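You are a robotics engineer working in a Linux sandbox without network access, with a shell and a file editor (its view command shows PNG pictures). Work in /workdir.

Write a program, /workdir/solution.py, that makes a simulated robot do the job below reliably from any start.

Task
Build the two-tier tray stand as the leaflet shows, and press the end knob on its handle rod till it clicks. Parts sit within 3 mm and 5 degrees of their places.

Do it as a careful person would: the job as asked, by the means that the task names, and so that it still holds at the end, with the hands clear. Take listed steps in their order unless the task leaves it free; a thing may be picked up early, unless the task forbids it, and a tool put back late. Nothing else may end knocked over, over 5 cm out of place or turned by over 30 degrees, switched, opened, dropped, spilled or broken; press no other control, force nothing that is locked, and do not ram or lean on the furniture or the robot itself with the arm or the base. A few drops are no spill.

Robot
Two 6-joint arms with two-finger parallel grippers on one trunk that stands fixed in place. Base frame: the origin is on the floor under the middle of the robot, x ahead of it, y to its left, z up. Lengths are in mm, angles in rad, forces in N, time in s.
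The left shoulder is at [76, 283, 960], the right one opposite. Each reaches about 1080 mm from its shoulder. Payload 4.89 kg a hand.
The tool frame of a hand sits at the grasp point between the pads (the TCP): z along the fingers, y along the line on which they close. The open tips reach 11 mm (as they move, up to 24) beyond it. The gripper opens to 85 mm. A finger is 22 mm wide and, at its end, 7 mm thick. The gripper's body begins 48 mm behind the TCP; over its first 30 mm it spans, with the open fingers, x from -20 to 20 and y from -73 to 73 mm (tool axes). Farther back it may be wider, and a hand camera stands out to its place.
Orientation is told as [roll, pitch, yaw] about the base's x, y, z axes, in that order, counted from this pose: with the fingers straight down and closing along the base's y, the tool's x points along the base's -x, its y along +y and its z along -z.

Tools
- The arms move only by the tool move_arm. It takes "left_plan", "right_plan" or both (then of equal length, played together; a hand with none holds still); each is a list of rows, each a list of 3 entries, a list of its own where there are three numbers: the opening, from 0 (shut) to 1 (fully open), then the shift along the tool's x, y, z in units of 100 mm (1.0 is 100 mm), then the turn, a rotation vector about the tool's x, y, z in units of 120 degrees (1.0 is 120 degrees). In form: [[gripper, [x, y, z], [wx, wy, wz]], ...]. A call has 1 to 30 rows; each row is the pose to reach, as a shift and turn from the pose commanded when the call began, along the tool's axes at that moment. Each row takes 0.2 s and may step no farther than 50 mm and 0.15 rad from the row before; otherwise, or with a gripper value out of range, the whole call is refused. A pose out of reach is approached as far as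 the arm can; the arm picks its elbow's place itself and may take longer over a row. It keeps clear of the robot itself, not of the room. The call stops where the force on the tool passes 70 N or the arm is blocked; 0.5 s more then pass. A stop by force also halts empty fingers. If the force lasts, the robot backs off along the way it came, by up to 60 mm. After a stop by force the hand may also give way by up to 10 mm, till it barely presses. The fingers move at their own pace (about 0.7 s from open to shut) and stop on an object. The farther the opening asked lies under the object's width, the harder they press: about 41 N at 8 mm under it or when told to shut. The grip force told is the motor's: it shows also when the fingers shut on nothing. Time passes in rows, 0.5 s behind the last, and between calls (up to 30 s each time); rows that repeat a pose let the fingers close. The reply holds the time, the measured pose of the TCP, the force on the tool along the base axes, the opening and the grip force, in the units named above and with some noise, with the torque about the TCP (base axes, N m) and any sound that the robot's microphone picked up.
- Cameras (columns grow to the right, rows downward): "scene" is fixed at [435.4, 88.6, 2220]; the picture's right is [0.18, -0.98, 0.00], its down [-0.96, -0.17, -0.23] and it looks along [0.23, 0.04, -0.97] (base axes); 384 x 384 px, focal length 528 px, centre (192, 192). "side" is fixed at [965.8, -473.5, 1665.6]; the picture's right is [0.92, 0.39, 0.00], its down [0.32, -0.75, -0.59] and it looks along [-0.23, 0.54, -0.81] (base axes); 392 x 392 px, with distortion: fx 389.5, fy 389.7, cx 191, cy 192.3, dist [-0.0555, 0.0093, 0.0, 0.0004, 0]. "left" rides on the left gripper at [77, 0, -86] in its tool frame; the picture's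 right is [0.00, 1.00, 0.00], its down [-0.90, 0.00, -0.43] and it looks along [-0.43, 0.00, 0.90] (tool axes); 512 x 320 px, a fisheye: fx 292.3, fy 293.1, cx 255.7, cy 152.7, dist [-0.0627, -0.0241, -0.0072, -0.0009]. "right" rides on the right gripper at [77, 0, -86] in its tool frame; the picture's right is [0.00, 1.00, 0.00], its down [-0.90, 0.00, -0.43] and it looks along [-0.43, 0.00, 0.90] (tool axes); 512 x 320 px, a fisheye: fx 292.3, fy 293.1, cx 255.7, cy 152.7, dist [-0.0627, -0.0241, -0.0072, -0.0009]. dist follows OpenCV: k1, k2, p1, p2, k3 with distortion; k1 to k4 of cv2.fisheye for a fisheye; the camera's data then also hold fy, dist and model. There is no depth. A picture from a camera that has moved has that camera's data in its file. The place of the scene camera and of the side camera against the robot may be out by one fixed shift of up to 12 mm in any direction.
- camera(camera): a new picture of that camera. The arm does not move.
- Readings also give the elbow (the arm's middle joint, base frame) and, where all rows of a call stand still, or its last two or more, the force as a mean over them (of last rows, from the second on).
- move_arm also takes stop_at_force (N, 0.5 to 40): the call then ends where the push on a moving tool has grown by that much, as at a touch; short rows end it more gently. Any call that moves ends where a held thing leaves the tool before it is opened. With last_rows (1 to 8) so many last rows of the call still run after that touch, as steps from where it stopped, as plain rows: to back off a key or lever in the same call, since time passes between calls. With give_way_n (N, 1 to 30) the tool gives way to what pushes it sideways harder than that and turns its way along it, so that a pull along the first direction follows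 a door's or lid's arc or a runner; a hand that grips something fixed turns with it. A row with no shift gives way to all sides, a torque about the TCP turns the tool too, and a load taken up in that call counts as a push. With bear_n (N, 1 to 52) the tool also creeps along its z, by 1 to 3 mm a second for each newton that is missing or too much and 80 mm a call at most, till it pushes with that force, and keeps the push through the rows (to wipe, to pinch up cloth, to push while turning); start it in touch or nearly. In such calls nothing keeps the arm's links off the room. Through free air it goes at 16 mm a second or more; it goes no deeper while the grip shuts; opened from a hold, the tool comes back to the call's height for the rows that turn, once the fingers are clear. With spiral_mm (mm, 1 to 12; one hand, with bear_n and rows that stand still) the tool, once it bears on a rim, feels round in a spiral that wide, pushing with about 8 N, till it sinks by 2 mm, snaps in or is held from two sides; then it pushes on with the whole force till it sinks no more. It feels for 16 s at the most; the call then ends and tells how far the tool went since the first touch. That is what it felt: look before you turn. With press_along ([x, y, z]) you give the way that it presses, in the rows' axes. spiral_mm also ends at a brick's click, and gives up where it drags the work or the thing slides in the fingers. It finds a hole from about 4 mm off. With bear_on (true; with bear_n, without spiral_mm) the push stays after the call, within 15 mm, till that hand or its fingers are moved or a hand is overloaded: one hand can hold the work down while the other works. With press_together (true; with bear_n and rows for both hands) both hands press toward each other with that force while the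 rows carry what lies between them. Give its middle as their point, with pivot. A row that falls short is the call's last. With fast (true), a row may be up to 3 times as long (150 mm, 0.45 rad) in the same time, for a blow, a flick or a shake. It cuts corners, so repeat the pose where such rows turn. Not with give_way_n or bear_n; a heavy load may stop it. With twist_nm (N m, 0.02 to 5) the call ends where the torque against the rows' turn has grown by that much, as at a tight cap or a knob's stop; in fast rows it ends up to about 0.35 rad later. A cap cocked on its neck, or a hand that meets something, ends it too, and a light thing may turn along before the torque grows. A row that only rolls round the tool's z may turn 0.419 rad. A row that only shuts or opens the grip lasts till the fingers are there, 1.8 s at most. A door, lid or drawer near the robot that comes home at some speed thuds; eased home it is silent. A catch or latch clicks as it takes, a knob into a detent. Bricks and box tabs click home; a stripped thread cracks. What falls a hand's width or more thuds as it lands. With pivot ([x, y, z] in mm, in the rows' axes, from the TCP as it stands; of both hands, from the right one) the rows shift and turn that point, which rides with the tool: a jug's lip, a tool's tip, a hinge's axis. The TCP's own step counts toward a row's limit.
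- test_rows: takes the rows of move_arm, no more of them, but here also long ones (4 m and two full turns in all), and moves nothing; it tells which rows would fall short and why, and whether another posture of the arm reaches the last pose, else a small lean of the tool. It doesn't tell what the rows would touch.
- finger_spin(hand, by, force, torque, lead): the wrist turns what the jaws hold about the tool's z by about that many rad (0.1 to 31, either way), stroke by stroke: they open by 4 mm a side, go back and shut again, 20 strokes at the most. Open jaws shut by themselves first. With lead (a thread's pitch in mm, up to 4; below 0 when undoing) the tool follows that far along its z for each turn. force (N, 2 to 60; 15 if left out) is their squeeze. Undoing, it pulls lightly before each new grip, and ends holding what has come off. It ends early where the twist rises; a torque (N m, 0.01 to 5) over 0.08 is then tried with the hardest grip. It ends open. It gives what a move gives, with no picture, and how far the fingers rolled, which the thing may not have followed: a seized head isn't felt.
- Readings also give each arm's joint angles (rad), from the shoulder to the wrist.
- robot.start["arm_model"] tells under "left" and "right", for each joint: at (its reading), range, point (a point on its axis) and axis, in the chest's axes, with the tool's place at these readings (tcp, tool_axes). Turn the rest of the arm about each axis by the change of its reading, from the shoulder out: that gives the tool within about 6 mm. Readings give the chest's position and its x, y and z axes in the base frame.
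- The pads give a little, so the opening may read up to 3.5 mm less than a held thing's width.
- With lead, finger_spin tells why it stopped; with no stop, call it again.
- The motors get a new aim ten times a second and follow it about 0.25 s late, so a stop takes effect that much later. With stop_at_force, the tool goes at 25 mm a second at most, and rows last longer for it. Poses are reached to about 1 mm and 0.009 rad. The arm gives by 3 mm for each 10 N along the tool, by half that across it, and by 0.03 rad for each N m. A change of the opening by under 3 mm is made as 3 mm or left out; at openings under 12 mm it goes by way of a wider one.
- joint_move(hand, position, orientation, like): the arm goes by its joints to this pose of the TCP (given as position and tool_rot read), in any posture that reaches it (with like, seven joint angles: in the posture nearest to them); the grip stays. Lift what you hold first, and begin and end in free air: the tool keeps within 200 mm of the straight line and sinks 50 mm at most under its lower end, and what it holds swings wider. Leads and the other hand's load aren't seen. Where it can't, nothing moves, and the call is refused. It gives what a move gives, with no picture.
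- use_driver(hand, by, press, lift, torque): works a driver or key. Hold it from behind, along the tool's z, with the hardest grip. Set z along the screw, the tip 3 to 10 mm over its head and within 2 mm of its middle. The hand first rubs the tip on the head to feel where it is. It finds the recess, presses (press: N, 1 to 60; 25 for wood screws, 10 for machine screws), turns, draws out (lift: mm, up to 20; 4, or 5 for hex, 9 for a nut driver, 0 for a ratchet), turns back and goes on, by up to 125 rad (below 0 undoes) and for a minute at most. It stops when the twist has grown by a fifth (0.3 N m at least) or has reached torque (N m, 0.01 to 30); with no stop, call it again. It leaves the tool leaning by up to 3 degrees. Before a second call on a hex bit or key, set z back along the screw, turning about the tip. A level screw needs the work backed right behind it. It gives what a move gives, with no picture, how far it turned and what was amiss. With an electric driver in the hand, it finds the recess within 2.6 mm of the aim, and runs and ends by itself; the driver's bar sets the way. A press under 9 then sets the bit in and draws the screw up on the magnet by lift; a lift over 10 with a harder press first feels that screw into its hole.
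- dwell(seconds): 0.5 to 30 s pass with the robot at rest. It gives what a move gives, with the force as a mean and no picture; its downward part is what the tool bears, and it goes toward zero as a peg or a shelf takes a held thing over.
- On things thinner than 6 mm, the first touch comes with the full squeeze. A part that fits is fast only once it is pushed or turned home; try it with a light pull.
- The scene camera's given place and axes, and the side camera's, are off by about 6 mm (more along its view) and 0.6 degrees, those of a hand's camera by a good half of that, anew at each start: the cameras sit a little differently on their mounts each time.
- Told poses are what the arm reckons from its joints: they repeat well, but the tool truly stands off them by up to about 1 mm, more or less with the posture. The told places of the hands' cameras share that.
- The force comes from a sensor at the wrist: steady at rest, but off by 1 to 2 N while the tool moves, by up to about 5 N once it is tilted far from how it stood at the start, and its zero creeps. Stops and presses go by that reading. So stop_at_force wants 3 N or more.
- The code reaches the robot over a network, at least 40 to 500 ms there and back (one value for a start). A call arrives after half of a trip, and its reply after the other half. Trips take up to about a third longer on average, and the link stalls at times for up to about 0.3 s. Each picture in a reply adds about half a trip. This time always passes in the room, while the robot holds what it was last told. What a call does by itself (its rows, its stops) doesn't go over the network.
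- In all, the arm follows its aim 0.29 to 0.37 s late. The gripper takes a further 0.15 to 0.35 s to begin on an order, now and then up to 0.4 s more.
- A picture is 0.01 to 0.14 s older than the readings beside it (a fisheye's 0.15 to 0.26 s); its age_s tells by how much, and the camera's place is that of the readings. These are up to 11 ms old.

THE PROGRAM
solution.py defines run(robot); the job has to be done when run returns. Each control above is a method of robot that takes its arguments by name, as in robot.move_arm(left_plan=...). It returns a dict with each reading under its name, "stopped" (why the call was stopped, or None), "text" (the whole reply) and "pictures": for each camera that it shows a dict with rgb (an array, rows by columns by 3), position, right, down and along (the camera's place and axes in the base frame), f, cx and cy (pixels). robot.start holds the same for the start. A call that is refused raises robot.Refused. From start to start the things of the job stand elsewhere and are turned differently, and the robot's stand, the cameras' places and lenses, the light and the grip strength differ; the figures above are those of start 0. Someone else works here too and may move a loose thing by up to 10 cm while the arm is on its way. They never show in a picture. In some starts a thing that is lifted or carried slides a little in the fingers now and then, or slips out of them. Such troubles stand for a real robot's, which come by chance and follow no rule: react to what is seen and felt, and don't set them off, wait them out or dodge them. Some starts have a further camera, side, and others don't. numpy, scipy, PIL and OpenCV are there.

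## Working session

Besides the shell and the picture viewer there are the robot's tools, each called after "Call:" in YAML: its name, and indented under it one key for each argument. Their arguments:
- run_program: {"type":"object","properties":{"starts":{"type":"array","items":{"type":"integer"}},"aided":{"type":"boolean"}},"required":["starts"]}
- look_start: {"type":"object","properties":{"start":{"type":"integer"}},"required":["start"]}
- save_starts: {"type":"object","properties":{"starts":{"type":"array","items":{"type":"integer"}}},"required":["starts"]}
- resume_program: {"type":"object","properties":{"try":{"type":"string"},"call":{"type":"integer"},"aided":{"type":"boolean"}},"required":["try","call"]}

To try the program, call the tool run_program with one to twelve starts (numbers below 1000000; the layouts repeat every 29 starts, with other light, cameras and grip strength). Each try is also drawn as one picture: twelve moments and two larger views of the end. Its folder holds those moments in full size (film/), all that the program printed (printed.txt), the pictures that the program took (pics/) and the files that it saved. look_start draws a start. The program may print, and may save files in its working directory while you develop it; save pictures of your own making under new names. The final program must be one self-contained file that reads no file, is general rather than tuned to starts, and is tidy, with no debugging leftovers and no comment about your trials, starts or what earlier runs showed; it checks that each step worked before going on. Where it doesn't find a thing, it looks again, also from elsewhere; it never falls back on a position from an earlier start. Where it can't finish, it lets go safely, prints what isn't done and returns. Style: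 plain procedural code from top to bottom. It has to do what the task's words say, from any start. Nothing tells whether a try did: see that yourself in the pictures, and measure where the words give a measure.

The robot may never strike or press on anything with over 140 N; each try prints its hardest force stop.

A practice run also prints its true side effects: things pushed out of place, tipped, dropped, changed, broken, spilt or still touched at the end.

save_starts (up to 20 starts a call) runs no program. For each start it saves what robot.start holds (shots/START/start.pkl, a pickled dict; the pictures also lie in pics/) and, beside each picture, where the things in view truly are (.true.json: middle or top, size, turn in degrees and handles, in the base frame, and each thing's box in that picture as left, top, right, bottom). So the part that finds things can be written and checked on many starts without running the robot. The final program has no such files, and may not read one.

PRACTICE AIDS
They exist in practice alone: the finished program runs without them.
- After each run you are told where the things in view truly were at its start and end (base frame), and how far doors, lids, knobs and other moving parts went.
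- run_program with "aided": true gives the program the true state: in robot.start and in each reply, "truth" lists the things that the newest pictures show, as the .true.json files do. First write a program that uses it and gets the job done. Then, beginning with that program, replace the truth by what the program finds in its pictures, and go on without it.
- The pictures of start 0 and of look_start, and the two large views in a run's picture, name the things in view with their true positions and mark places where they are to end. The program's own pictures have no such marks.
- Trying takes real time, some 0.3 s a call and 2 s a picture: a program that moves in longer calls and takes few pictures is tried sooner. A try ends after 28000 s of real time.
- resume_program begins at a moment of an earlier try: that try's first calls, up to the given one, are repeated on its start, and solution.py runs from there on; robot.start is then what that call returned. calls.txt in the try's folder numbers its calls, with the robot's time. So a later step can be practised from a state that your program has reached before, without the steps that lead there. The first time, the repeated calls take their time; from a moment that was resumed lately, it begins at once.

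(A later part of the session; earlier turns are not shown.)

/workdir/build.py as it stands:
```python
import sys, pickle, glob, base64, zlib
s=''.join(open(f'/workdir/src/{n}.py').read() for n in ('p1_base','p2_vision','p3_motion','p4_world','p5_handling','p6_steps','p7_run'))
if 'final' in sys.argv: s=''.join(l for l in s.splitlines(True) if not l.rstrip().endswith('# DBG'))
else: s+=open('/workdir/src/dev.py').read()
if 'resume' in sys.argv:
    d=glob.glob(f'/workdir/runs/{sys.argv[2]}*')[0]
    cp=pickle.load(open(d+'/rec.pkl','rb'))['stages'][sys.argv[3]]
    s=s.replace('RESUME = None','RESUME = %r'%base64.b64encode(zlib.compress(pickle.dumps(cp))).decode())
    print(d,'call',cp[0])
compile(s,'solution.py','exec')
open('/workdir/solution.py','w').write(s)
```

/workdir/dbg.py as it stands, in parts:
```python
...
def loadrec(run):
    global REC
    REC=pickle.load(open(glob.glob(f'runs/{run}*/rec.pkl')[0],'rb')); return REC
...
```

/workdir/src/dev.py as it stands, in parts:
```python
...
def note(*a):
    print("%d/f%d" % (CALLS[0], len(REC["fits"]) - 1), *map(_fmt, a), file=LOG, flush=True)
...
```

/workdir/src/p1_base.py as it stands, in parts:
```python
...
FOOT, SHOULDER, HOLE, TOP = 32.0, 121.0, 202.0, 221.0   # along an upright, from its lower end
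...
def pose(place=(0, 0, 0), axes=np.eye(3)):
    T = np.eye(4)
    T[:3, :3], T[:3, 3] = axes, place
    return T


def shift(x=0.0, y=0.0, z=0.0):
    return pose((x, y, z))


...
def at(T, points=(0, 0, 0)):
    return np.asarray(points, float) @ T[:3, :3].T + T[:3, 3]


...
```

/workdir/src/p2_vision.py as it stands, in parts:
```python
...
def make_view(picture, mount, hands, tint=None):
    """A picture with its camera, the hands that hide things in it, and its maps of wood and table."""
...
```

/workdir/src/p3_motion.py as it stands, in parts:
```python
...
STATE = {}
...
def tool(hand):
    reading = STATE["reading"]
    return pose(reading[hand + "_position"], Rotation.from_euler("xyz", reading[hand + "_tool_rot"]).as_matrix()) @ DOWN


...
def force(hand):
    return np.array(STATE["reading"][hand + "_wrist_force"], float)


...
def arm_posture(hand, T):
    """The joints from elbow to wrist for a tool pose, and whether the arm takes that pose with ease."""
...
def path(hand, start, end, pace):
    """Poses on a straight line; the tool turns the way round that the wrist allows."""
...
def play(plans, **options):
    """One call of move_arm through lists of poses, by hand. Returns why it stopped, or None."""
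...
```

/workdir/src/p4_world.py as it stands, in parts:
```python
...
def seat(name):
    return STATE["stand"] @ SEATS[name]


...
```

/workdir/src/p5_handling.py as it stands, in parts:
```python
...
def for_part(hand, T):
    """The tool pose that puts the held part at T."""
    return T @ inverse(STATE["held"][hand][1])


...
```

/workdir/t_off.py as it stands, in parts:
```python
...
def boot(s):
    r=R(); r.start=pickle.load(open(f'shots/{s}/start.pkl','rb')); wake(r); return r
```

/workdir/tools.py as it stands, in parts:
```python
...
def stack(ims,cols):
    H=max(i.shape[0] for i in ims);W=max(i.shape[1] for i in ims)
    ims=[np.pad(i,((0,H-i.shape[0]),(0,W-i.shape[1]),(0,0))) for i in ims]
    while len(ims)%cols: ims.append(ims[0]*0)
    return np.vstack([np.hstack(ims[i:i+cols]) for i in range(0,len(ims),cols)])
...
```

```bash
    grip("right", upright, lambda part: best_grasp("right", edge_grasps(part), 60), 60, 46)
    STATE["emptied"].append(middle(held_part("right")))
    in_hand = STATE["held"]["right"][1]
    STATE["held"]["right"] = ("upright", in_hand if in_hand[2, 1] > 0 else in_hand @ turn(Z * np.pi))
    move("right", shift(z=80) @ STATE["aim"]["right"], pace=20)


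def hand_over_upright():
    """The right hand holds the upright by its edges; the left takes it by its faces."""
    for beside in (290, 270, 250, 230):
        meeting = shift(760, min(STATE["stand"][1, 3] - beside, -150), STATE["table"] + 75) @ turn(-X * np.pi / 4)
        if reaches("left", shift(y=-20) @ meeting @ BY_FACES):
            break
    move("right", for_part("right", meeting), pace=30, rest=1)
    check_hold("right", look("right"))
    move("right", for_part("right", meeting), pace=20)
    STATE["grip"]["left"] = 40
    ready = held_part("right")["T"] @ BY_FACES @ shift(z=-55)
    check_hold("right", look_from("left", at_height(ready @ shift(z=-90), STATE["table"] + 300), ready @ shift(z=-90), ready))
    upright = held_part("right")
    move("left", upright["T"] @ BY_FACES @ shift(z=-45), upright["T"] @ BY_FACES, pace=12)
    set_grip("left", 0)
    note("handover", opening("left"), force("left"), force("right"))  # DBG
    if not 5.5 < opening("left") < 12:
        raise Trouble("the left hand did not get the upright")
    STATE["held"]["left"] = ("upright", inverse(tool("left")) @ upright["T"])
    let_go("right", 66, 60)
    move("right", shift(-40, -80, 100) @ STATE["aim"]["right"])


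def set_upright(name):
    stage("fetch " + name)  # DBG
    if not STATE["held"]:
        pick_upright()
    if "left" not in STATE["held"]:
        hand_over_upright()
    stage("insert " + name)  # DBG
    over = shift(z=FOOT + 9)
    ready = for_part("left", shift(z=25) @ over @ seat(name))
    move("left", shift(z=30) @ STATE["aim"]["left"], shift(x=-40) @ ready, ready, for_part("left", shift(z=6) @ over @ seat(name)), pace=30, rest=1)
    spots = [(at(SEATS[name], 56 * Z), 260, 1.3, 1.0)]
    for _ in range(5):
        line_up("left", spots, lambda: over @ seat(name))
        depth = push("left", -Z, 17, 1.5, 5) - 9
        if depth > 5:
            depth += push("left", -Z, FOOT + 1.5 - depth, 2.5, 10)
        if depth > FOOT - 1.5:
            break
        move("left", shift(z=max(depth, 0) + 9) @ STATE["aim"]["left"], pace=5)
    else:
        raise Trouble("the upright does not go into its slot")
    let_go("left", 40, 70)
    check_seat(name, watch("right", spots) + [look("left")])


# ---------------------------------------------------------------- step 3: the narrow tray

def tongues():
    """A frame midway between the uprights' upper ends."""
    left, right = (at(placed(side + " upright"), TOP * Z) for side in SIDE)
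    along = unit((left - right) * (1, 1, 0))
    return pose((left + right) / 2, np.column_stack([np.cross(along, Z), along, Z]))


def pick_narrow_tray():
    def nearer_wall(part, grasp):
        return part["T"] if at(inverse(part["T"]) @ grasp)[0] < 0 else part["T"] @ turn(Z * np.pi)

    def choose(part):
        over = shift(z=30) @ tongues()
        return best_grasp("left", [(c, T) for c, T in wall_grasps(part) if reaches("left", over @ inverse(nearer_wall(part, T)) @ T)], 32)

    park("left")
    grip("left", locate("narrow", "left"), choose, 32, TRAY_WALL)
    STATE["held"]["left"] = ("narrow", inverse(tool("left")) @ nearer_wall(held_part("left"), tool("left")))


def set_narrow_tray(name):
    stage("fetch narrow")  # DBG
    park("right")
    if not STATE["held"]:
        pick_narrow_tray()
    high = for_part("left", shift(z=30) @ tongues())
    move("left", at_height(STATE["aim"]["left"], high[2, 3]), high, pace=25, rest=1)
    stage("insert narrow")  # DBG
    check_hold("left", look("left"))
    move("left", for_part("left", shift(z=14) @ tongues()), pace=10)
    spots = [((0, -100, 215), 250, 1.0, 1.35), ((0, 70, 205), 310, 0.35, 1.5)]
    travel_down = TOP - SHOULDER
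    for _ in range(5):
        line_up("left", spots, lambda: shift(z=8) @ tongues())
        depth = push("left", -Z, 16, 1.2, 4) - 8
        if depth > 5:
            depth += push("left", -Z, travel_down + 1.5 - depth, 4, 8)
        if depth > travel_down - 2:
            break
        move("left", shift(z=max(depth, 0) + 8) @ STATE["aim"]["left"], pace=5)
    else:
        raise Trouble("the narrow tray does not go over the uprights")
    let_go("left", 32, 130)
    check_seat(name, watch("right", [((0, 0, 130), 330, 0.5, 1.15)]) + [look("left")])


# ---------------------------------------------------------------- step 4: the rod

def hole(side):
    return at(placed(side + " upright"), HOLE * Z)


def rod_line():
    """A frame on the line through both holes: its origin on the left upright's outer face, z to the left."""
    along = unit(hole("left") - hole("right"))
    return pose(hole("left") + 5 * along) @ swing(Z, along)


def head_grasps(rod):
    """Grasps across the rod's head, from above or leaning to a side."""
    grasps = []
    for lean in (0.0, -0.25, 0.25, -0.5, 0.5):
        for camera in (1, -1):
            T = tool_pose((-13, 0, SHAFT + 14.5), X, -camera * Y)
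            grasp = spun(rod["T"], T, -Z) @ turn(Z * lean) @ T
            if reaches("left", *(spun(rod_line() @ shift(z=z), T, ROD_TOOL) @ T for z in (0, -SHAFT))):
                grasps.append((abs(lean) + (camera < 0), grasp))
    return grasps


def rod_goal(beyond):
    """The held rod on the line through the holes, its tip so far beyond the left upright's outer face."""
    return spun(rod_line() @ shift(z=-beyond), inverse(STATE["held"]["left"][1]), ROD_TOOL)


def rod_depth():
    """How far the held rod's tip is beyond the left upright's outer face."""
    return -at(inverse(rod_line()) @ held_part("left")["T"])[2]


def hole_spots(side):
    return [((0, SLOT * SIDE[side] + 25, 206), 230, 0.2 * SIDE[side], tilt) for tilt in (1.3, 0.55)]


def thread(side):
    """Bring the rod's tip through the hole of the upright on this side."""
    face = 0.0 if side == "left" else 2 * SLOT
    for _ in range(4):
        line_up("left", hole_spots(side), lambda: rod_goal(face - 7))
        way = -rod_line()[:3, 2]
        went = push("left", way, 21, 2, 4)
        measure_held("left", hole_spots(side))
        note("threaded", side, rod_depth() - face, at(inverse(placed(side + " upright")) @ held_part("left")["T"]))  # DBG
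        if rod_depth() - face > 7.5:
            return
        move("left", pose(-went * way) @ STATE["aim"]["left"], pace=4)
    raise Trouble(f"the rod does not go into the {side} upright's hole")


def set_rod(name):
    stage("fetch rod")  # DBG
    park("right")
    if not STATE["held"]:
        park("left")
        grip("left", locate("rod", "left"), lambda part: best_grasp("left", head_grasps(part), 42), 42, 26)
        move("left", shift(z=40) @ STATE["aim"]["left"], pace=15)
    carry("left", rod_goal(-22))
    stage("insert rod")  # DBG
    thread("left")
    watch("right", hole_spots("right")[:1])
    push("left", -held_part("left")["T"][:3, 2], 2 * SLOT - 10 - rod_depth(), 5, 6)
    stage("second hole")  # DBG
    thread("right")
    push("left", -rod_line()[:3, 2], SHAFT - rod_depth(), 1.5, 5)
    let_go("left", 44, 70)
    check_seat(name, watch("right", [((0, -SLOT + 30, 190), 240, 0.3, 1.0)]) + [look("left")])


# ---------------------------------------------------------------- step 5: the knob

KNOB_TOOL = unit((0.35, 0, -0.94))             # the side from which the right tool holds the knob


def knob_grasps(knob):
    """Grasps across the knob that leave its bore free and keep the fingers off the table."""
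    grasps = []
    for slant in (0.68, 0.5, 0.9, 1.2, np.pi / 2):
        pointing = np.array([np.sin(slant), 0, -np.cos(slant)])
        tip = np.array([10 * np.sin(slant), 0, 3 + 11 * np.sin(slant)])
        T = tool_pose(tip - finger_reach(26) * pointing, pointing, -Y)
        for angle in np.arange(24) * np.pi / 12:
            grasp = knob["T"] @ turn(Z * angle) @ T
            if grasp[2, 2] < -0.55 and at(grasp, box_points(hand_boxes(26)))[:, 2].min() > STATE["table"] + 1:
                awkward = 0.2 * abs(wrap(heading(grasp[:3, 0]) - np.pi / 2)) + 3 * max(0, -grasp[0, 2])
                grasps.append((2 * abs(slant - 0.68) + awkward, grasp))
    return grasps


def rod_tip():
    """A frame at the rod's tip, z pointing on to the right."""
    return placed("rod") @ turn(X * np.pi)


def knob_goal(gap):
    return spun(rod_tip() @ shift(z=gap), inverse(STATE["held"]["right"][1]), KNOB_TOOL)


def pick_knob():
    def choose(part):
        above = look_down("right", middle(part), 380, heading(middle(part) - shoulder("right")), 0.15)
        return best_grasp("right", knob_grasps(part), 42, room_map(STATE["views"] + [above], [part]))

    for hand in SIDE:
        park(hand)
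    grip("right", locate("knob", "right"), choose, 42, 26)
    move("right", shift(z=48) @ STATE["aim"]["right"], pace=15)


def back_rod():
    """Put the left hand's shut fingers behind the rod's head."""
    fingers = tool_pose((-11, 0, ROD + 11), X, -Y)
    T = spun(placed("rod"), fingers, ROD_TOOL) @ fingers
    STATE["grip"]["left"] = 0
    away = STATE["aim"]["left"] @ shift(z=-60)
    move("left", away, T @ shift(40, 0, -110), T @ shift(x=25))
    move("left", T, pace=6, rest=1)


def press_knob():
    """Slip the knob over the rod's tip and press the hands together. Returns whether it clicked."""
    way = -rod_tip()[:3, 2]
    unloaded = force("right")
    push("right", way, at(inverse(rod_tip()) @ held_part("right")["T"])[2] + 8, 3, 8)
    move("right", STATE["aim"]["right"], rest=2)
    note("knob on", force("right") - unloaded, at(inverse(rod_tip()) @ held_part("right")["T"]))  # DBG
    if (unloaded - force("right")) @ way > 6:
        return False
    start = dict(STATE["aim"])
    for step in range(1, 16):
        play({"right": [pose((2 + 1.2 * step) * way) @ start["right"]] * 3, "left": [pose(-1.2 * step * way) @ start["left"]] * 3})
        note("press", step, at(inverse(rod_tip()) @ held_part("right")["T"]), force("right") - unloaded, force("left"), at(tool("left")))  # DBG
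        clicked = "snap" in STATE["reading"]["text"] or "click" in STATE["reading"]["text"]
        if clicked or (unloaded - force("right")) @ way > 26:
            break
    eased = pose(np.minimum(0, (unloaded - force("right")) @ way * -0.22) * way) @ STATE["aim"]["right"]
    play({"right": [eased] * 3, "left": [start["left"]] * 3})
    note("unloaded", force("right") - unloaded, force("left"), at(inverse(rod_tip()) @ held_part("right")["T"]))  # DBG
    return clicked


def set_knob(name):
    stage("fetch knob")  # DBG
    if not STATE["held"]:
        pick_knob()
    carry("right", knob_goal(40))
    stage("press knob")  # DBG
    target = (0, -SLOT - 35, 206)
    move("right", for_part("right", knob_goal(24)), pace=10, rest=1)
    line_up("right", [(target, 220, -0.6, 1.35), (target, 220, -0.6, 0.75)], lambda: knob_goal(24))
    back_rod()
    stage("backed")  # DBG
    clicked = press_knob()
    note("clicked", clicked)  # DBG
    move("left", STATE["aim"]["left"] @ shift(x=20), STATE["aim"]["left"] @ shift(20, 0, -70), pace=15)
    if not clicked:
        raise Trouble("the knob did not click")
    let_go("right", 44, 60)
    check_seat(name, watch("right", [((0, -SLOT - 10, 190), 230, 0.4, 1.1)]))
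E
cat > src/p7_run.py <<'E'


# ---------------------------------------------------------------- the job

STEPS = {"wide": set_wide_tray, "left upright": set_upright, "right upright": set_upright,
         "narrow": set_narrow_tray, "rod": set_rod, "knob": set_knob}


def wake(robot):
    STATE.update(robot=robot, reading=robot.start, table=740.0, tint={}, grip={hand: 85.0 for hand in SIDE},
                 mount={hand: np.eye(4) for hand in SIDE}, stand=None, built={}, held={}, views=[], emptied=[])
    views = {hand: view_of(hand, robot.start["pictures"][hand]) for hand in SIDE}
    STATE["aim"] = {hand: tool(hand) for hand in SIDE}
    STATE["camera"] = {hand: inverse(tool(hand)) @ views[hand]["T"] for hand in SIDE}
    STATE["wall"] = find_wall([views["left"]])
    note("wall", STATE["wall"])  # DBG


def clear_hands():
    """Bring the empty hands away from the work; a part that is still held is drawn out of the stand."""
    for hand in SIDE:
        if hand not in STATE["held"] and not parked(hand):
            let_go(hand, min(85, opening(hand) + 18), 50)
            park(hand)
    for hand in STATE["held"]:
        withdraw(hand)


def recover():
    clear_hands()
    if not STATE["held"]:
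        survey()
        if "wide" not in STATE["built"]:
            STATE["stand"] = None


def run(robot):
    wake(robot)
    failures, shaken = dict.fromkeys(STEPS, 0), False
    while True:
        name = next((name for name in STEPS if name not in STATE["built"]), None)
        if name is None or failures[name] == 3:
            break
        try:
            if shaken:
                recover()
            shaken = False
            STEPS[name](name)
        except (Trouble, robot.Refused) as trouble:
            note("TROUBLE", name, trouble)  # DBG
            stage("trouble")  # DBG
            print(f"{name}: {trouble}")
            failures[name] += 1
            shaken = True
    for hand in SIDE:
        park(hand)
    stage("end")  # DBG
E
python3 - <<'E'
p='/workdir/src/p3_motion.py'; s=open(p).read()
s=s.replace('''def park(hand):
    """Up, then out of the other hand's way."""
    start = STATE["aim"][hand]
    home = shift(580, 440 * SIDE[hand], STATE["table"] + 330) @ DOWN
    if np.linalg.norm(at(start) - at(home)) > 5:
        back = pose(60 * unit((shoulder(hand) - at(start)) * (1, 1, 0)) * (start[2, 3] > STATE["table"] + 120))
        move(hand, back @ at_height(start, max(start[2, 3], STATE["table"] + 280)), home)
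''','''def home(hand):
    return shift(580, 440 * SIDE[hand], STATE["table"] + 330) @ DOWN


def parked(hand):
    return np.linalg.norm(at(STATE["aim"][hand]) - at(home(hand))) < 8


def park(hand):
    """Up, then out of the other hand's way."""
    start = STATE["aim"][hand]
    if not parked(hand):
        back = pose(60 * unit((shoulder(hand) - at(start)) * (1, 1, 0)) * (start[2, 3] > STATE["table"] + 120))
        move(hand, back @ at_height(start, max(start[2, 3], STATE["table"] + 280)), home(hand))
''')
open(p,'w').write(s)
p='/workdir/build.py'; s=open(p).read()
s=s.replace("'p4_job')","'p4_world','p5_handling','p6_steps','p7_run')")
open(p,'w').write(s)
p='/workdir/src/dev.py'; s=open(p).read()
s=s.replace('''    def __getattr__(s, n):
        def f(*a, **k):
            CALLS[0] += 1
''','''    def __getattr__(s, n):
        def f(*a, **k):
            CALLS[0] += 1
''')
open(p,'w').write(s)
E
python3 build.py && cat > t_off.py <<'E'
exec(open('dbg.py').read())
for n in ('p3_motion','p4_world','p5_handling','p6_steps','p7_run'): exec(open(f'src/{n}.py').read())
def note(*a): pass
def stage(*a): pass
def keep(*a): pass
class R: pass
def boot(s):
    r=R(); r.start=pickle.load(open(f'shots/{s}/start.pkl','rb')); wake(r); return r
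E
python3 - <<'E'
exec(open('/workdir/t_off.py').read())
print([int(boot(s) and STATE['wall']) for s in range(29)])
boot(1)
for y in (0,20,30,50,100,130):
    STATE['stand']=shift(840,y,740); STATE['built']={'wide':np.eye(4)}
    rod=tool_pose((0, SLOT + ROD + 24, HOLE), ROD_TOOL, np.cross(ROD_TOOL, Y))
    ms=[b for b in (290,270,250,230) if reaches('left',shift(y=-20)@shift(760,min(y-b,-150),815)@turn(-X*np.pi/4)@BY_FACES)]
    print(y,gap_to_wall('left',STATE['stand']@rod),reaches('left',STATE['stand']@rod),ms,reaches('left',seat('right upright')@BY_FACES),reaches('left',shift(z=70)@seat('right upright')@BY_FACES), np.array(arm_posture('left',seat('right upright')@BY_FACES)[0])[:,2])
E
```

```text
[805, 652, 706, 757, 862, 802, 706, 808, 796, 823, 751, 700, 716, 754, 745, 805, 805, 802, 706, 805, 697, 802, 799, 763, 751, 808, 751, 760, 697]
0 37.46265972485901 True [290, 270, 250, 230] True True [1151.61   970.873  970.873 1035.12 ]
20 21.127506056327775 True [290, 270, 250, 230] True True [1163.647  970.367  970.367 1035.12 ]
30 12.985368825034811 False [290, 270, 250, 230] True True [1169.222  970.117  970.117 1035.12 ]
50 -3.2557030103181432 False [290, 270, 250, 230] True True [1179.603  969.627  969.627 1035.12 ]
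100 -43.67899205531489 False [290, 270, 250, 230] True True [1201.859  968.459  968.459 1035.12 ]
130 -67.87151057831738 False [290, 270, 250, 230] True True [1213.152  967.805  967.805 1035.12 ]
```

```bash
cd /workdir && python3 - <<'E'
p='src/p6_steps.py'; s=open(p).read()
a=s.index('        clicked = "snap" in'); b=s.index('    note("unloaded"')
s=s[:a]+'''        clicked = any(sound in STATE["reading"]["text"] for sound in ("snap", "click"))
        if clicked or (unloaded - force("right")) @ way > 26:
            break
    eased = pose((at(tool("right")) - at(start["right"])) @ way * way) @ start["right"]
    play({"right": [eased] * 3, "left": [start["left"]] * 3})
'''+s[b:]
open(p,'w').write(s)
E
python3 build.py
```

```text
(no output)
```

Call:
run_program:
  starts: [1,7,8,9,11,12,13,14,15,16,17,18]
  aided: true

```text
start 1: the program ran to its end; ended at 512 s after 299 calls; force stops 0; side effects: none; picture: runs/012_start1/film.png
truly, at the start (base frame, mm): wide pine tray middle [831.0, 17.0, 758.0], turned -78.0 degrees; narrow pine tray middle [802.0, 345.0, 758.0], turned 48.0 degrees; pine upright middle [773.0, -302.0, 761.0], turned -171.0 degrees; pine upright middle [787.0, -391.0, 761.0], turned -171.0 degrees; handle rod middle [675.0, -61.0, 764.0], turned 176.0 degrees; end knob middle [798.0, -180.0, 751.0], turned -80.0 degrees; batten rest middle [786.0, -345.0, 748.0], turned -81.0 degrees; rod rest middle [675.0, -54.0, 752.0], turned -94.0 degrees
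truly, at the end (base frame, mm): wide pine tray middle [840.0, 19.0, 758.0], turned -90.0 degrees; narrow pine tray middle [839.0, 19.0, 883.0], turned 90.0 degrees; pine upright middle [840.0, 150.0, 855.0], turned -90.0 degrees; pine upright middle [839.0, -112.0, 855.0], turned -90.0 degrees; handle rod middle [839.0, 25.0, 945.0], turned 0.0 degrees; end knob middle [1147.0, -357.0, 753.0], turned 72.0 degrees; batten rest middle [786.0, -345.0, 748.0], turned -81.0 degrees
knob: the part slipped out of the right hand
knob: the right hand cannot get at the part
knob: the right hand cannot get at the part

start 7: the program ran to its end; ended at 526 s after 288 calls; force stops 0; side effects: none; picture: runs/012_start7/film.png
truly, at the start (base frame, mm): wide pine tray middle [836.0, 162.0, 758.0], turned -90.0 degrees; narrow pine tray middle [792.0, 554.0, 758.0], turned 18.0 degrees; pine upright middle [780.0, -184.0, 761.0], turned 176.0 degrees; pine upright middle [775.0, -274.0, 761.0], turned 176.0 degrees; handle rod middle [683.0, 94.0, 764.0], turned -179.0 degrees; end knob middle [825.0, -109.0, 751.0], turned 7.0 degrees; batten rest middle [784.0, -230.0, 748.0], turned -94.0 degrees; rod rest middle [683.0, 101.0, 752.0], turned -89.0 degrees
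truly, at the end (base frame, mm): wide pine tray middle [836.0, 161.0, 758.0], turned -90.0 degrees; narrow pine tray middle [836.0, 160.0, 883.0], turned 91.0 degrees; pine upright middle [837.0, 29.0, 855.0], turned -90.0 degrees; pine upright middle [835.0, 291.0, 855.0], turned -90.0 degrees; handle rod middle [836.0, 165.0, 945.0], turned 0.0 degrees; end knob middle [837.0, 11.0, 945.0], turned 0.0 degrees; batten rest middle [784.0, -230.0, 748.0], turned -94.0 degrees

start 8: the program ran to its end; ended at 506 s after 279 calls; force stops 0; side effects: none; picture: runs/012_start8/film.png
truly, at the start (base frame, mm): wide pine tray middle [884.0, 109.0, 758.0], turned -96.0 degrees; narrow pine tray middle [834.0, 501.0, 758.0], turned 135.0 degrees; pine upright middle [758.0, -115.0, 761.0], turned -172.0 degrees; pine upright middle [771.0, -204.0, 761.0], turned -172.0 degrees; handle rod middle [707.0, 126.0, 764.0], turned 176.0 degrees; end knob middle [757.0, -284.0, 751.0], turned 132.0 degrees; rod rest middle [707.0, 132.0, 752.0], turned -94.0 degrees; batten rest middle [771.0, -158.0, 748.0], turned -82.0 degrees
truly, at the end (base frame, mm): wide pine tray middle [849.0, 100.0, 758.0], turned -90.0 degrees; narrow pine tray middle [848.0, 100.0, 883.0], turned 90.0 degrees; pine upright middle [849.0, -31.0, 855.0], turned -90.0 degrees; pine upright middle [849.0, 231.0, 855.0], turned -90.0 degrees; handle rod middle [848.0, 106.0, 945.0], turned 0.0 degrees; end knob middle [848.0, -48.0, 945.0], turned 0.0 degrees

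start 9: the program ran to its end; ended at 518 s after 303 calls; force stops 0; side effects: none; picture: runs/012_start9/film.png
truly, at the start (base frame, mm): wide pine tray middle [929.0, 128.0, 758.0], turned -103.0 degrees; narrow pine tray middle [916.0, 505.0, 758.0], turned 144.0 degrees; pine upright middle [929.0, -175.0, 761.0], turned 177.0 degrees; pine upright middle [925.0, -265.0, 761.0], turned 177.0 degrees; handle rod middle [736.0, 158.0, 764.0], turned 179.0 degrees; end knob middle [917.0, -79.0, 751.0], turned 163.0 degrees; rod rest middle [736.0, 165.0, 752.0], turned -91.0 degrees; batten rest middle [933.0, -220.0, 748.0], turned -93.0 degrees
truly, at the end (base frame, mm): wide pine tray middle [870.0, 98.0, 758.0], turned -90.0 degrees; narrow pine tray middle [869.0, 98.0, 883.0], turned 90.0 degrees; pine upright middle [869.0, -33.0, 855.0], turned -90.0 degrees; pine upright middle [869.0, 229.0, 855.0], turned -90.0 degrees; handle rod middle [869.0, 103.0, 945.0], turned 0.0 degrees; end knob middle [869.0, -51.0, 945.0], turned 0.0 degrees

start 11: the program ran to its end; ended at 522 s after 293 calls; force stops 0; side effects: none; picture: runs/012_start11/film.png
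truly, at the start (base frame, mm): wide pine tray middle [851.0, 21.0, 758.0], turned -72.0 degrees; narrow pine tray middle [862.0, 407.0, 758.0], turned 94.0 degrees; pine upright middle [721.0, -231.0, 761.0], turned 168.0 degrees; pine upright middle [702.0, -319.0, 761.0], turned 168.0 degrees; handle rod middle [677.0, 112.0, 764.0], turned 178.0 degrees; end knob middle [853.0, -469.0, 751.0], turned -26.0 degrees; batten rest middle [718.0, -277.0, 748.0], turned -102.0 degrees; rod rest middle [676.0, 119.0, 752.0], turned -92.0 degrees
truly, at the end (base frame, mm): wide pine tray middle [830.0, 90.0, 758.0], turned -90.0 degrees; narrow pine tray middle [829.0, 89.0, 883.0], turned 90.0 degrees; pine upright middle [830.0, 221.0, 855.0], turned -90.0 degrees; pine upright middle [830.0, -41.0, 855.0], turned -90.0 degrees; handle rod middle [829.0, 94.0, 945.0], turned 0.0 degrees; end knob middle [829.0, -60.0, 945.0], turned 180.0 degrees; batten rest middle [718.0, -277.0, 748.0], turned -102.0 degrees
narrow: the part slipped out of the left hand

start 12: the program ran to its end; ended at 262 s after 148 calls; force stops 0; side effects: none; picture: runs/012_start12/film.png
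truly, at the start (base frame, mm): wide pine tray middle [882.0, 52.0, 758.0], turned -85.0 degrees; narrow pine tray middle [903.0, 377.0, 758.0], turned -34.0 degrees; pine upright middle [846.0, -204.0, 761.0], turned -169.0 degrees; pine upright middle [862.0, -292.0, 761.0], turned -169.0 degrees; handle rod middle [732.0, 29.0, 764.0], turned 178.0 degrees; end knob middle [849.0, -391.0, 751.0], turned 26.0 degrees; rod rest middle [732.0, 35.0, 752.0], turned -92.0 degrees; batten rest middle [860.0, -247.0, 748.0], turned -79.0 degrees
truly, at the end (base frame, mm): wide pine tray middle [882.0, 52.0, 758.0], turned -85.0 degrees; narrow pine tray middle [903.0, 377.0, 758.0], turned -34.0 degrees; pine upright middle [872.0, 183.0, 855.0], turned -86.0 degrees; pine upright middle [893.0, -78.0, 855.0], turned -86.0 degrees; handle rod middle [732.0, 29.0, 764.0], turned 178.0 degrees; end knob middle [849.0, -391.0, 751.0], turned 26.0 degrees
narrow: the left hand cannot get at the part
narrow: the left hand cannot get at the part
narrow: the left hand cannot get at the part

start 13: the program ran to its end; ended at 461 s after 263 calls; force stops 0; side effects: none; picture: runs/012_start13/film.png
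truly, at the start (base frame, mm): wide pine tray middle [877.0, 158.0, 758.0], turned 93.0 degrees; narrow pine tray middle [782.0, 484.0, 758.0], turned -104.0 degrees; pine upright middle [703.0, -126.0, 761.0], turned -175.0 degrees; pine upright middle [710.0, -216.0, 761.0], turned -175.0 degrees; handle rod middle [687.0, 117.0, 764.0], turned 167.0 degrees; end knob middle [767.0, -313.0, 751.0], turned -12.0 degrees; batten rest middle [713.0, -171.0, 748.0], turned -85.0 degrees; rod rest middle [688.0, 124.0, 752.0], turned -103.0 degrees
truly, at the end (base frame, mm): wide pine tray middle [839.0, 102.0, 758.0], turned 90.0 degrees; narrow pine tray middle [839.0, 102.0, 883.0], turned -90.0 degrees; pine upright middle [840.0, -29.0, 855.0], turned -90.0 degrees; pine upright middle [839.0, 233.0, 855.0], turned -90.0 degrees; handle rod middle [840.0, 108.0, 945.0], turned -180.0 degrees; end knob middle [840.0, -46.0, 945.0], turned -180.0 degrees; batten rest middle [713.0, -171.0, 748.0], turned -85.0 degrees

start 14: the program ran to its end; ended at 509 s after 295 calls; force stops 0; side effects: none; picture: runs/012_start14/film.png
truly, at the start (base frame, mm): wide pine tray middle [848.0, 80.0, 758.0], turned -84.0 degrees; narrow pine tray middle [912.0, 452.0, 758.0], turned 99.0 degrees; pine upright middle [808.0, -246.0, 761.0], turned -169.0 degrees; pine upright middle [825.0, -334.0, 761.0], turned -169.0 degrees; handle rod middle [673.0, 48.0, 764.0], turned 166.0 degrees; end knob middle [797.0, -135.0, 751.0], turned -8.0 degrees; rod rest middle [674.0, 54.0, 752.0], turned -104.0 degrees
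truly, at the end (base frame, mm): wide pine tray middle [847.0, 80.0, 758.0], turned -84.0 degrees; narrow pine tray middle [846.0, 79.0, 883.0], turned 96.0 degrees; pine upright middle [833.0, 210.0, 855.0], turned -84.0 degrees; pine upright middle [861.0, -50.0, 855.0], turned -84.0 degrees; handle rod middle [847.0, 84.0, 945.0], turned 6.0 degrees; end knob middle [864.0, -69.0, 945.0], turned -174.0 degrees; batten rest middle [823.0, -289.0, 748.0], turned -79.0 degrees
narrow: the part slipped out of the left hand

start 15: the program ran to its end; ended at 561 s after 306 calls; force stops 0; side effects: none; picture: runs/012_start15/film.png
truly, at the start (base frame, mm): wide pine tray middle [881.0, 205.0, 758.0], turned -103.0 degrees; narrow pine tray middle [766.0, 507.0, 758.0], turned -174.0 degrees; pine upright middle [732.0, -89.0, 761.0], turned -173.0 degrees; pine upright middle [742.0, -179.0, 761.0], turned -173.0 degrees; handle rod middle [701.0, 147.0, 764.0], turned 176.0 degrees; end knob middle [779.0, 9.0, 751.0], turned -29.0 degrees; batten rest middle [743.0, -133.0, 748.0], turned -83.0 degrees; rod rest middle [701.0, 153.0, 752.0], turned -94.0 degrees
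truly, at the end (base frame, mm): wide pine tray middle [839.0, 170.0, 758.0], turned -90.0 degrees; narrow pine tray middle [839.0, 170.0, 883.0], turned -90.0 degrees; pine upright middle [839.0, 301.0, 855.0], turned -90.0 degrees; pine upright middle [840.0, 39.0, 855.0], turned -90.0 degrees; handle rod middle [839.0, 175.0, 945.0], turned -180.0 degrees; end knob middle [839.0, 21.0, 945.0], turned -180.0 degrees

start 16: the program ran to its end; ended at 554 s after 259 calls; force stops 0; side effects: none; picture: runs/012_start16/film.png
truly, at the start (base frame, mm): wide pine tray middle [860.0, 137.0, 758.0], turned -87.0 degrees; narrow pine tray middle [760.0, 431.0, 758.0], turned -5.0 degrees; pine upright middle [887.0, -114.0, 761.0], turned 151.0 degrees; pine upright middle [843.0, -193.0, 761.0], turned 151.0 degrees; handle rod middle [668.0, 91.0, 764.0], turned -174.0 degrees; end knob middle [699.0, -210.0, 751.0], turned -56.0 degrees; rod rest middle [667.0, 97.0, 752.0], turned -84.0 degrees; batten rest middle [871.0, -157.0, 748.0], turned -119.0 degrees
truly, at the end (base frame, mm): wide pine tray middle [860.0, 137.0, 758.0], turned -87.0 degrees; narrow pine tray middle [859.0, 136.0, 883.0], turned -87.0 degrees; pine upright middle [852.0, 267.0, 855.0], turned -87.0 degrees; pine upright middle [867.0, 6.0, 855.0], turned -87.0 degrees; handle rod middle [859.0, 141.0, 945.0], turned 4.0 degrees; end knob middle [868.0, -13.0, 945.0], turned -176.0 degrees

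start 17: the program ran to its end; ended at 500 s after 257 calls; force stops 0; side effects: none; picture: runs/012_start17/film.png
truly, at the start (base frame, mm): wide pine tray middle [874.0, 120.0, 758.0], turned -95.0 degrees; narrow pine tray middle [910.0, 454.0, 758.0], turned 166.0 degrees; pine upright middle [863.0, -150.0, 761.0], turned -173.0 degrees; pine upright middle [874.0, -239.0, 761.0], turned -173.0 degrees; handle rod middle [711.0, 272.0, 764.0], turned -174.0 degrees; end knob middle [672.0, 37.0, 751.0], turned 88.0 degrees; rod rest middle [710.0, 279.0, 752.0], turned -84.0 degrees
truly, at the end (base frame, mm): wide pine tray middle [874.0, 120.0, 758.0], turned -95.0 degrees; narrow pine tray middle [873.0, 120.0, 883.0], turned 85.0 degrees; pine upright middle [863.0, -10.0, 855.0], turned -95.0 degrees; pine upright middle [885.0, 251.0, 855.0], turned -95.0 degrees; handle rod middle [874.0, 127.0, 945.0], turned -5.0 degrees; end knob middle [861.0, -27.0, 945.0], turned -5.0 degrees; rod rest middle [710.0, 279.0, 752.0], turned -85.0 degrees

start 18: the program ran to its end; ended at 179 s after 93 calls; force stops 0; side effects: ts rod rest on the floor; ts rod on the floor; ts upright is still touched; picture: runs/012_start18/film.png
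truly, at the start (base frame, mm): wide pine tray middle [877.0, 30.0, 758.0], turned -100.0 degrees; narrow pine tray middle [824.0, 421.0, 758.0], turned 124.0 degrees; pine upright middle [880.0, -300.0, 761.0], turned 155.0 degrees; pine upright middle [842.0, -381.0, 761.0], turned 155.0 degrees; handle rod middle [692.0, -5.0, 764.0], turned 180.0 degrees; end knob middle [945.0, -167.0, 751.0], turned 162.0 degrees; rod rest middle [692.0, 2.0, 752.0], turned -90.0 degrees; batten rest middle [867.0, -343.0, 748.0], turned -115.0 degrees
truly, at the end (base frame, mm): wide pine tray middle [870.0, 225.0, 758.0], turned -128.0 degrees; narrow pine tray middle [853.0, 472.0, 758.0], turned 146.0 degrees; pine upright middle [480.0, 439.0, 1035.0], turned -90.0 degrees; pine upright middle [842.0, -382.0, 761.0], turned -168.0 degrees; handle rod middle [375.0, 306.0, 10.0], turned -25.0 degrees; end knob middle [945.0, -167.0, 751.0], turned 162.0 degrees; batten rest middle [867.0, -343.0, 748.0], turned -115.0 degrees
left upright: the parts are not where they should be
left upright: the parts are not where they should be
left upright: the parts are not where they should be
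```

```bash
cd /workdir; cat runs/012_start18/log.txt | cut -c1-250 | sed -n '18,75p'
```

```text
32/f14 calib right 0.97 [875.14, 30.04, 746.77] [0.0, 0.0, 2.97]
32/f14 mount right [-3.31, -1.39, 7.21] [-0.0026, 0.0032, 0.0039] 0.96 [876.19, 29.33, 739.14] [0.0, 0.0, -0.18]
33/f14 wall 709.00
33/f14 === stage wide t 61.10
33/f14 site [830.0, 90.0, 739.14] 0.00 0.06 now 4.71
33/f14   grasp left 7.90 ([796.97, 43.58, 774.14] [0.0, 0.0, -1.0] [-0.18, -0.98, 0.0])
35/f15   again wide [878.19, 29.88, 757.05] 0.98 315.46
37/f16   again wide [878.32, 29.85, 756.86] 0.98 237.35
37/f17   again wide [878.39, 30.17, 756.9] 0.99 551.81
41/f17 gripped wide 8.80 [0.5, -0.4, 0.0] [-0.5, -0.38, -0.51]
41/f17 carry wide 39.00
43/f17   push left 4 went [0.1, 0.1, -2.6] [-0.2, -0.9, -1.1] None
48/f18   again wide [831.26, 89.55, 757.02] 0.95 509.13
48/f18 === stage fetch left upright t 88.30
49/f19   candidate upright [841.65, -381.91, 760.29] 0.76 0.72 567.69
49/f20   candidate upright [880.24, -300.36, 759.01] 0.75 0.87 513.71
49/f21   candidate upright [778.92, -352.76, 761.6] 0.55 0.40 568.92
49/f22   candidate upright [817.35, -271.86, 759.62] 0.54 0.48 609.12
49/f22   grasp right 0.00 ([843.38, -283.61, 775.61] [-0.0, 0.0, -1.0] [-0.91, 0.41, 0.0])
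51/f23   again upright [878.61, -299.8, 761.08] 0.94 239.57
53/f24   again upright [878.69, -299.65, 761.24] 0.93 209.38
53/f25   again upright [878.6, -299.7, 761.26] 0.94 449.58
57/f25 gripped upright 46.00 [0.7, 0.2, 0.3] [-0.52, -0.16, -0.22]
61/f26   in hand right upright change [-1.39, 0.82, 0.43] [-0.0042, 0.0002, -0.0043] 0.84 126.96
64/f27   in hand right upright change [-0.47, -1.56, 1.08] [0.011, -0.0008, 0.0016] 0.85 122.29
67/f27 handover 10.00 [-0.7, -1.8, 1.6] [-0.4, 0.2, -0.5]
71/f27 === stage insert left upright t 131.30
72/f27   ! move_arm None (heard: thud, thud)
75/f28   measured [830.94, 87.98, 738.87] 0.53 ((0.13 398.84) (0.27 239.12))
75/f29   measured [819.65, 86.46, 738.82] 2.98 ((0.19 352.01) (0.38 199.79))
75/f29 TROUBLE left upright the parts are not where they should be
75/f29 === stage trouble t 138.70
79/f29 === stage fetch left upright t 147.90
79/f29 === stage insert left upright t 147.90
83/f30   measured [831.81, 91.92, 738.69] -0.22 ((0.19 381.18) (0.30 239.14))
83/f31   measured [818.9, 84.33, 739.2] 2.70 ((0.18 350.60) (0.41 219.74))
83/f31 TROUBLE left upright the parts are not where they should be
83/f31 === stage trouble t 154.50
87/f31 === stage fetch left upright t 163.70
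87/f31 === stage insert left upright t 163.70
91/f32   measured [830.15, 91.81, 739.44] 0.28 ((0.18 382.45) (0.31 242.47))
91/f33   measured [816.53, 93.02, 739.43] 0.08 ((0.18 353.39) (0.34 198.87))
91/f33 TROUBLE left upright the parts are not where they should be
91/f33 === stage trouble t 170.30
93/f33 === stage end t 179.20
93/f33 done 179.20 real 178.60 cpu 16.90
```

View /workdir/runs/012_start18/film.png

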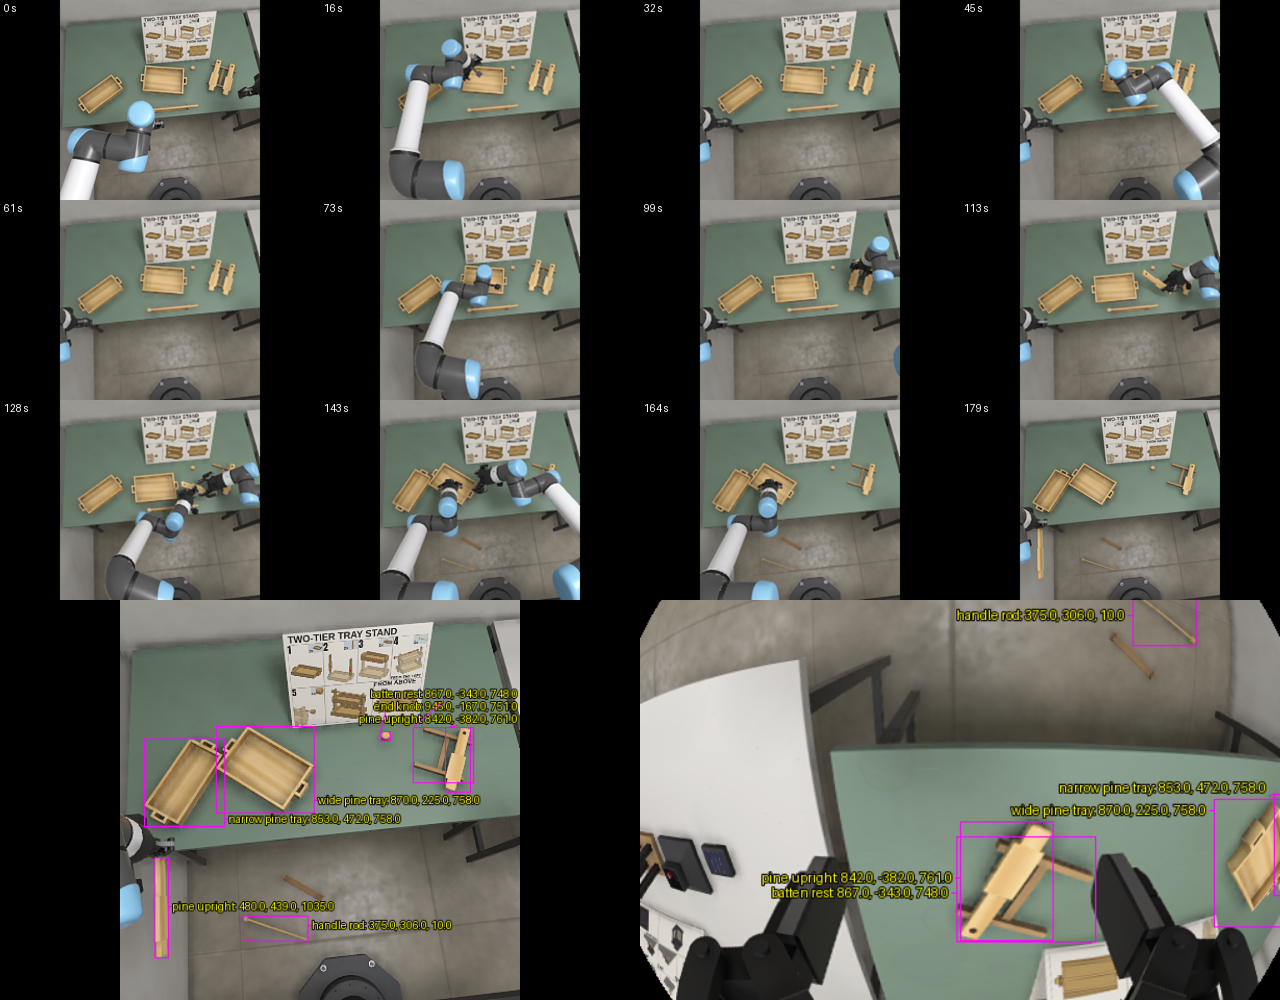

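```bash
cd /workdir && ls runs/012_start18/film && python3 - <<'E'
exec(open('/workdir/t_off.py').read())
R=loadrec('012_start18')
boot(18)
cp=R['stages']['insert left upright'][1]
STATE.update({k:v for k,v in cp.items() if k not in('views','close_views')})
print(STATE['aim']['left'],STATE['held']['left'][1],STATE['aim']['right'])
over = shift(z=FOOT + 9); name='left upright'
ready = for_part("left", shift(z=25) @ over @ seat(name))
poses=[STATE['aim']['left']]
for t in (shift(z=30) @ STATE["aim"]["left"], shift(x=-40) @ ready, ready): poses+=path('left',poses[-1],t,30)
for T in poses[::2]: print(at(T).round(),T[:3,2].round(2),T[:3,0].round(2),at(T@STATE['held']['left'][1]).round(),arm_posture('left',T)[1],np.array(arm_posture('left',T)[0])[:,2].round(), at(T@STATE['camera']['left']).round())
fs=sorted(glob.glob('runs/012_start18/film/*'))
ims=[cv2.resize(cv2.imread(f),None,fx=1.5,fy=1.5) for f in fs[6:10]]
cv2.imwrite('v/a.png',stack(ims,2))
E
sed -n 58,76p runs/012_start18/calls.txt | tr '\n' ';'
```

```text
00_0s.png
01_16s.png
02_32s.png
03_45s.png
04_61s.png
05_73s.png
06_99s.png
07_113s.png
08_128s.png
09_143s.png
10_164s.png
11_179s.png
58 108.9 s move_arm;59 113.3 s move_arm;60 115.3 s move_arm;61 115.4 s camera;62 116.5 s move_arm;63 121.0 s move_arm;64 121.1 s camera;65 123.0 s move_arm;66 124.6 s move_arm;67 125.6 s move_arm;68 127.2 s move_arm;69 128.2 s move_arm;70 129.8 s move_arm;71 131.3 s move_arm;72 135.5 s move_arm;73 138.7 s move_arm;74 138.8 s camera;75 139.0 s camera;76 140.6 s move_arm;Traceback (most recent call last):
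  File "<stdin>", line 3, in <module>
  File "<string>", line 8, in boot
TypeError: 'dict' object is not callable
```

View /workdir/v/a.png

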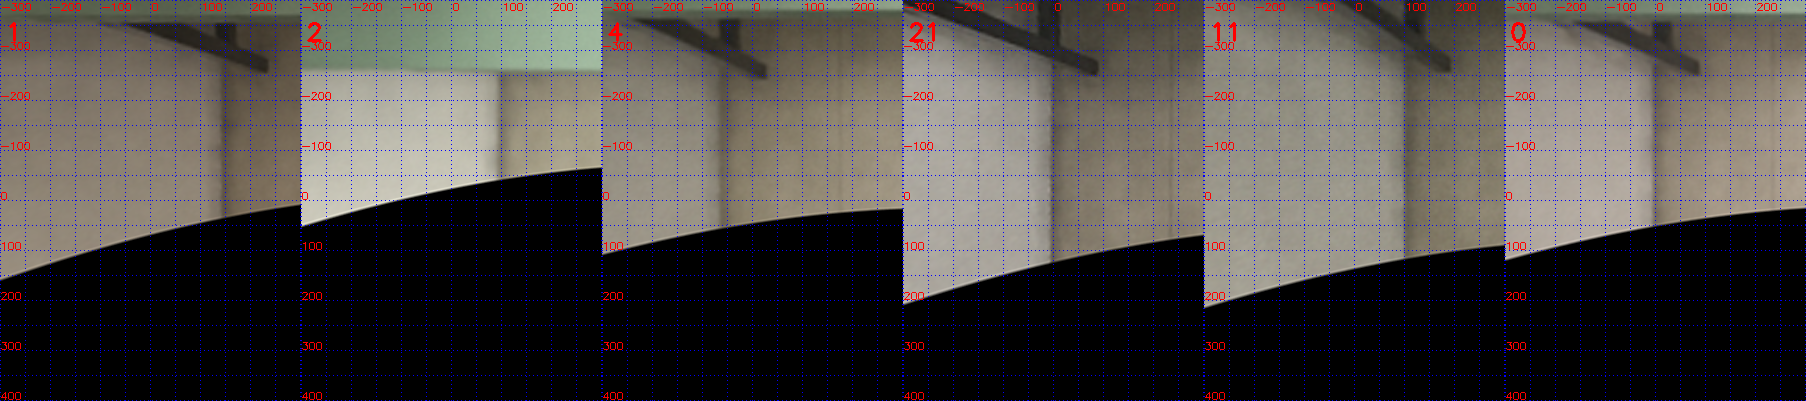

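```bash
cd /workdir && sed -i 's/^class R: pass/class _R: pass/; s/r=R();/r=_R();/' t_off.py && cat >> t_off.py <<'E'
def restore(run,name,s=0):
    R=loadrec(run); boot(s); cp=R['stages'][name][1]
    STATE.update({k:v for k,v in cp.items() if k not in('views','close_views')})
    for k in ('views','close_views'):
        STATE[k]=[]
        for r in cp[k]:
            v=make_view(r['picture'],np.eye(4),r['hands'],r['tint']); v['T']=r['T']; STATE[k].append(v)
    return R
def frames(run,idx,cols=2,k=1.5):
    fs=sorted(glob.glob(f'runs/{run}*/film/*'))
    cv2.imwrite('v/a.png',stack([cv2.resize(cv2.imread(fs[i]),None,fx=k,fy=k) for i in idx],cols))
E
rm -f v/a.png; python3 - <<'E'
exec(open('/workdir/t_off.py').read())
R=restore('012_start18','insert left upright')
print(STATE['aim']['left'],STATE['held']['left'][1],STATE['aim']['right'])
over = shift(z=FOOT + 9); name='left upright'
ready = for_part("left", shift(z=25) @ over @ seat(name))
poses=[STATE['aim']['left']]
for t in (shift(z=30) @ STATE["aim"]["left"], shift(x=-40) @ ready, ready): poses+=path('left',poses[-1],t,30)
for T in poses[::2]: print(at(T).round(),T[:3,2].round(2),T[:3,0].round(2),at(T@STATE['held']['left'][1]).round(),arm_posture('left',T)[1],np.array(arm_posture('left',T)[0])[:,2].round(), at(T@STATE['camera']['left']).round())
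frames('012_start18',[6,7,8,9])
E
```

```text
[[  -0.709    0.012    0.705  754.179]
 [  -0.492    0.708   -0.508 -114.577]
 [  -0.505   -0.707   -0.496  898.544]
 [   0.       0.       0.       1.   ]] [[-0.707 -0.003 -0.708 79.091]
 [-0.002  1.    -0.002  0.574]
 [ 0.708  0.    -0.707 90.654]
 [ 0.     0.     0.     1.   ]] [[  -0.001   -1.       0.006  720.596]
 [  -0.706    0.005    0.708 -286.213]
 [  -0.708   -0.004   -0.706 1017.516]
 [   0.       0.       0.       1.   ]]
[ 754. -115.  899.] [ 0.7  -0.51 -0.5 ] [-0.71 -0.49 -0.5 ] [ 762. -199.  813.] True [1220.  932.  932. 1019.] [ 640. -109.  903.]
[757. -87. 929.] [ 0.71 -0.47 -0.53] [-0.71 -0.46 -0.54] [ 765. -165.  838.] True [1248.  971.  971. 1056.] [642. -81. 933.]
[761. -31. 929.] [ 0.72 -0.39 -0.58] [-0.7  -0.39 -0.6 ] [771. -97. 829.] True [1269.  987.  987. 1068.] [647. -27. 933.]
[766.  25. 929.] [ 0.72 -0.31 -0.62] [-0.7  -0.32 -0.65] [776. -28. 821.] True [1285. 1001. 1001. 1079.] [652.  27. 933.]
[771.  80. 929.] [ 0.72 -0.22 -0.66] [-0.69 -0.23 -0.68] [781.  42. 815.] True [1298. 1013. 1013. 1088.] [656.  82. 933.]
[775. 136. 929.] [ 0.72 -0.13 -0.68] [-0.7  -0.14 -0.7 ] [785. 113. 811.] True [1307. 1022. 1022. 1095.] [661. 137. 934.]
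[780. 192. 929.] [ 0.71 -0.04 -0.7 ] [-0.7  -0.05 -0.71] [789. 184. 809.] True [1314. 1028. 1028. 1099.] [666. 192. 935.]
[802. 220. 929.] [ 0.71  0.   -0.71] [-0.71 -0.01 -0.71] [811. 220. 809.] True [1308. 1030. 1030. 1100.] [688. 219. 936.]
```

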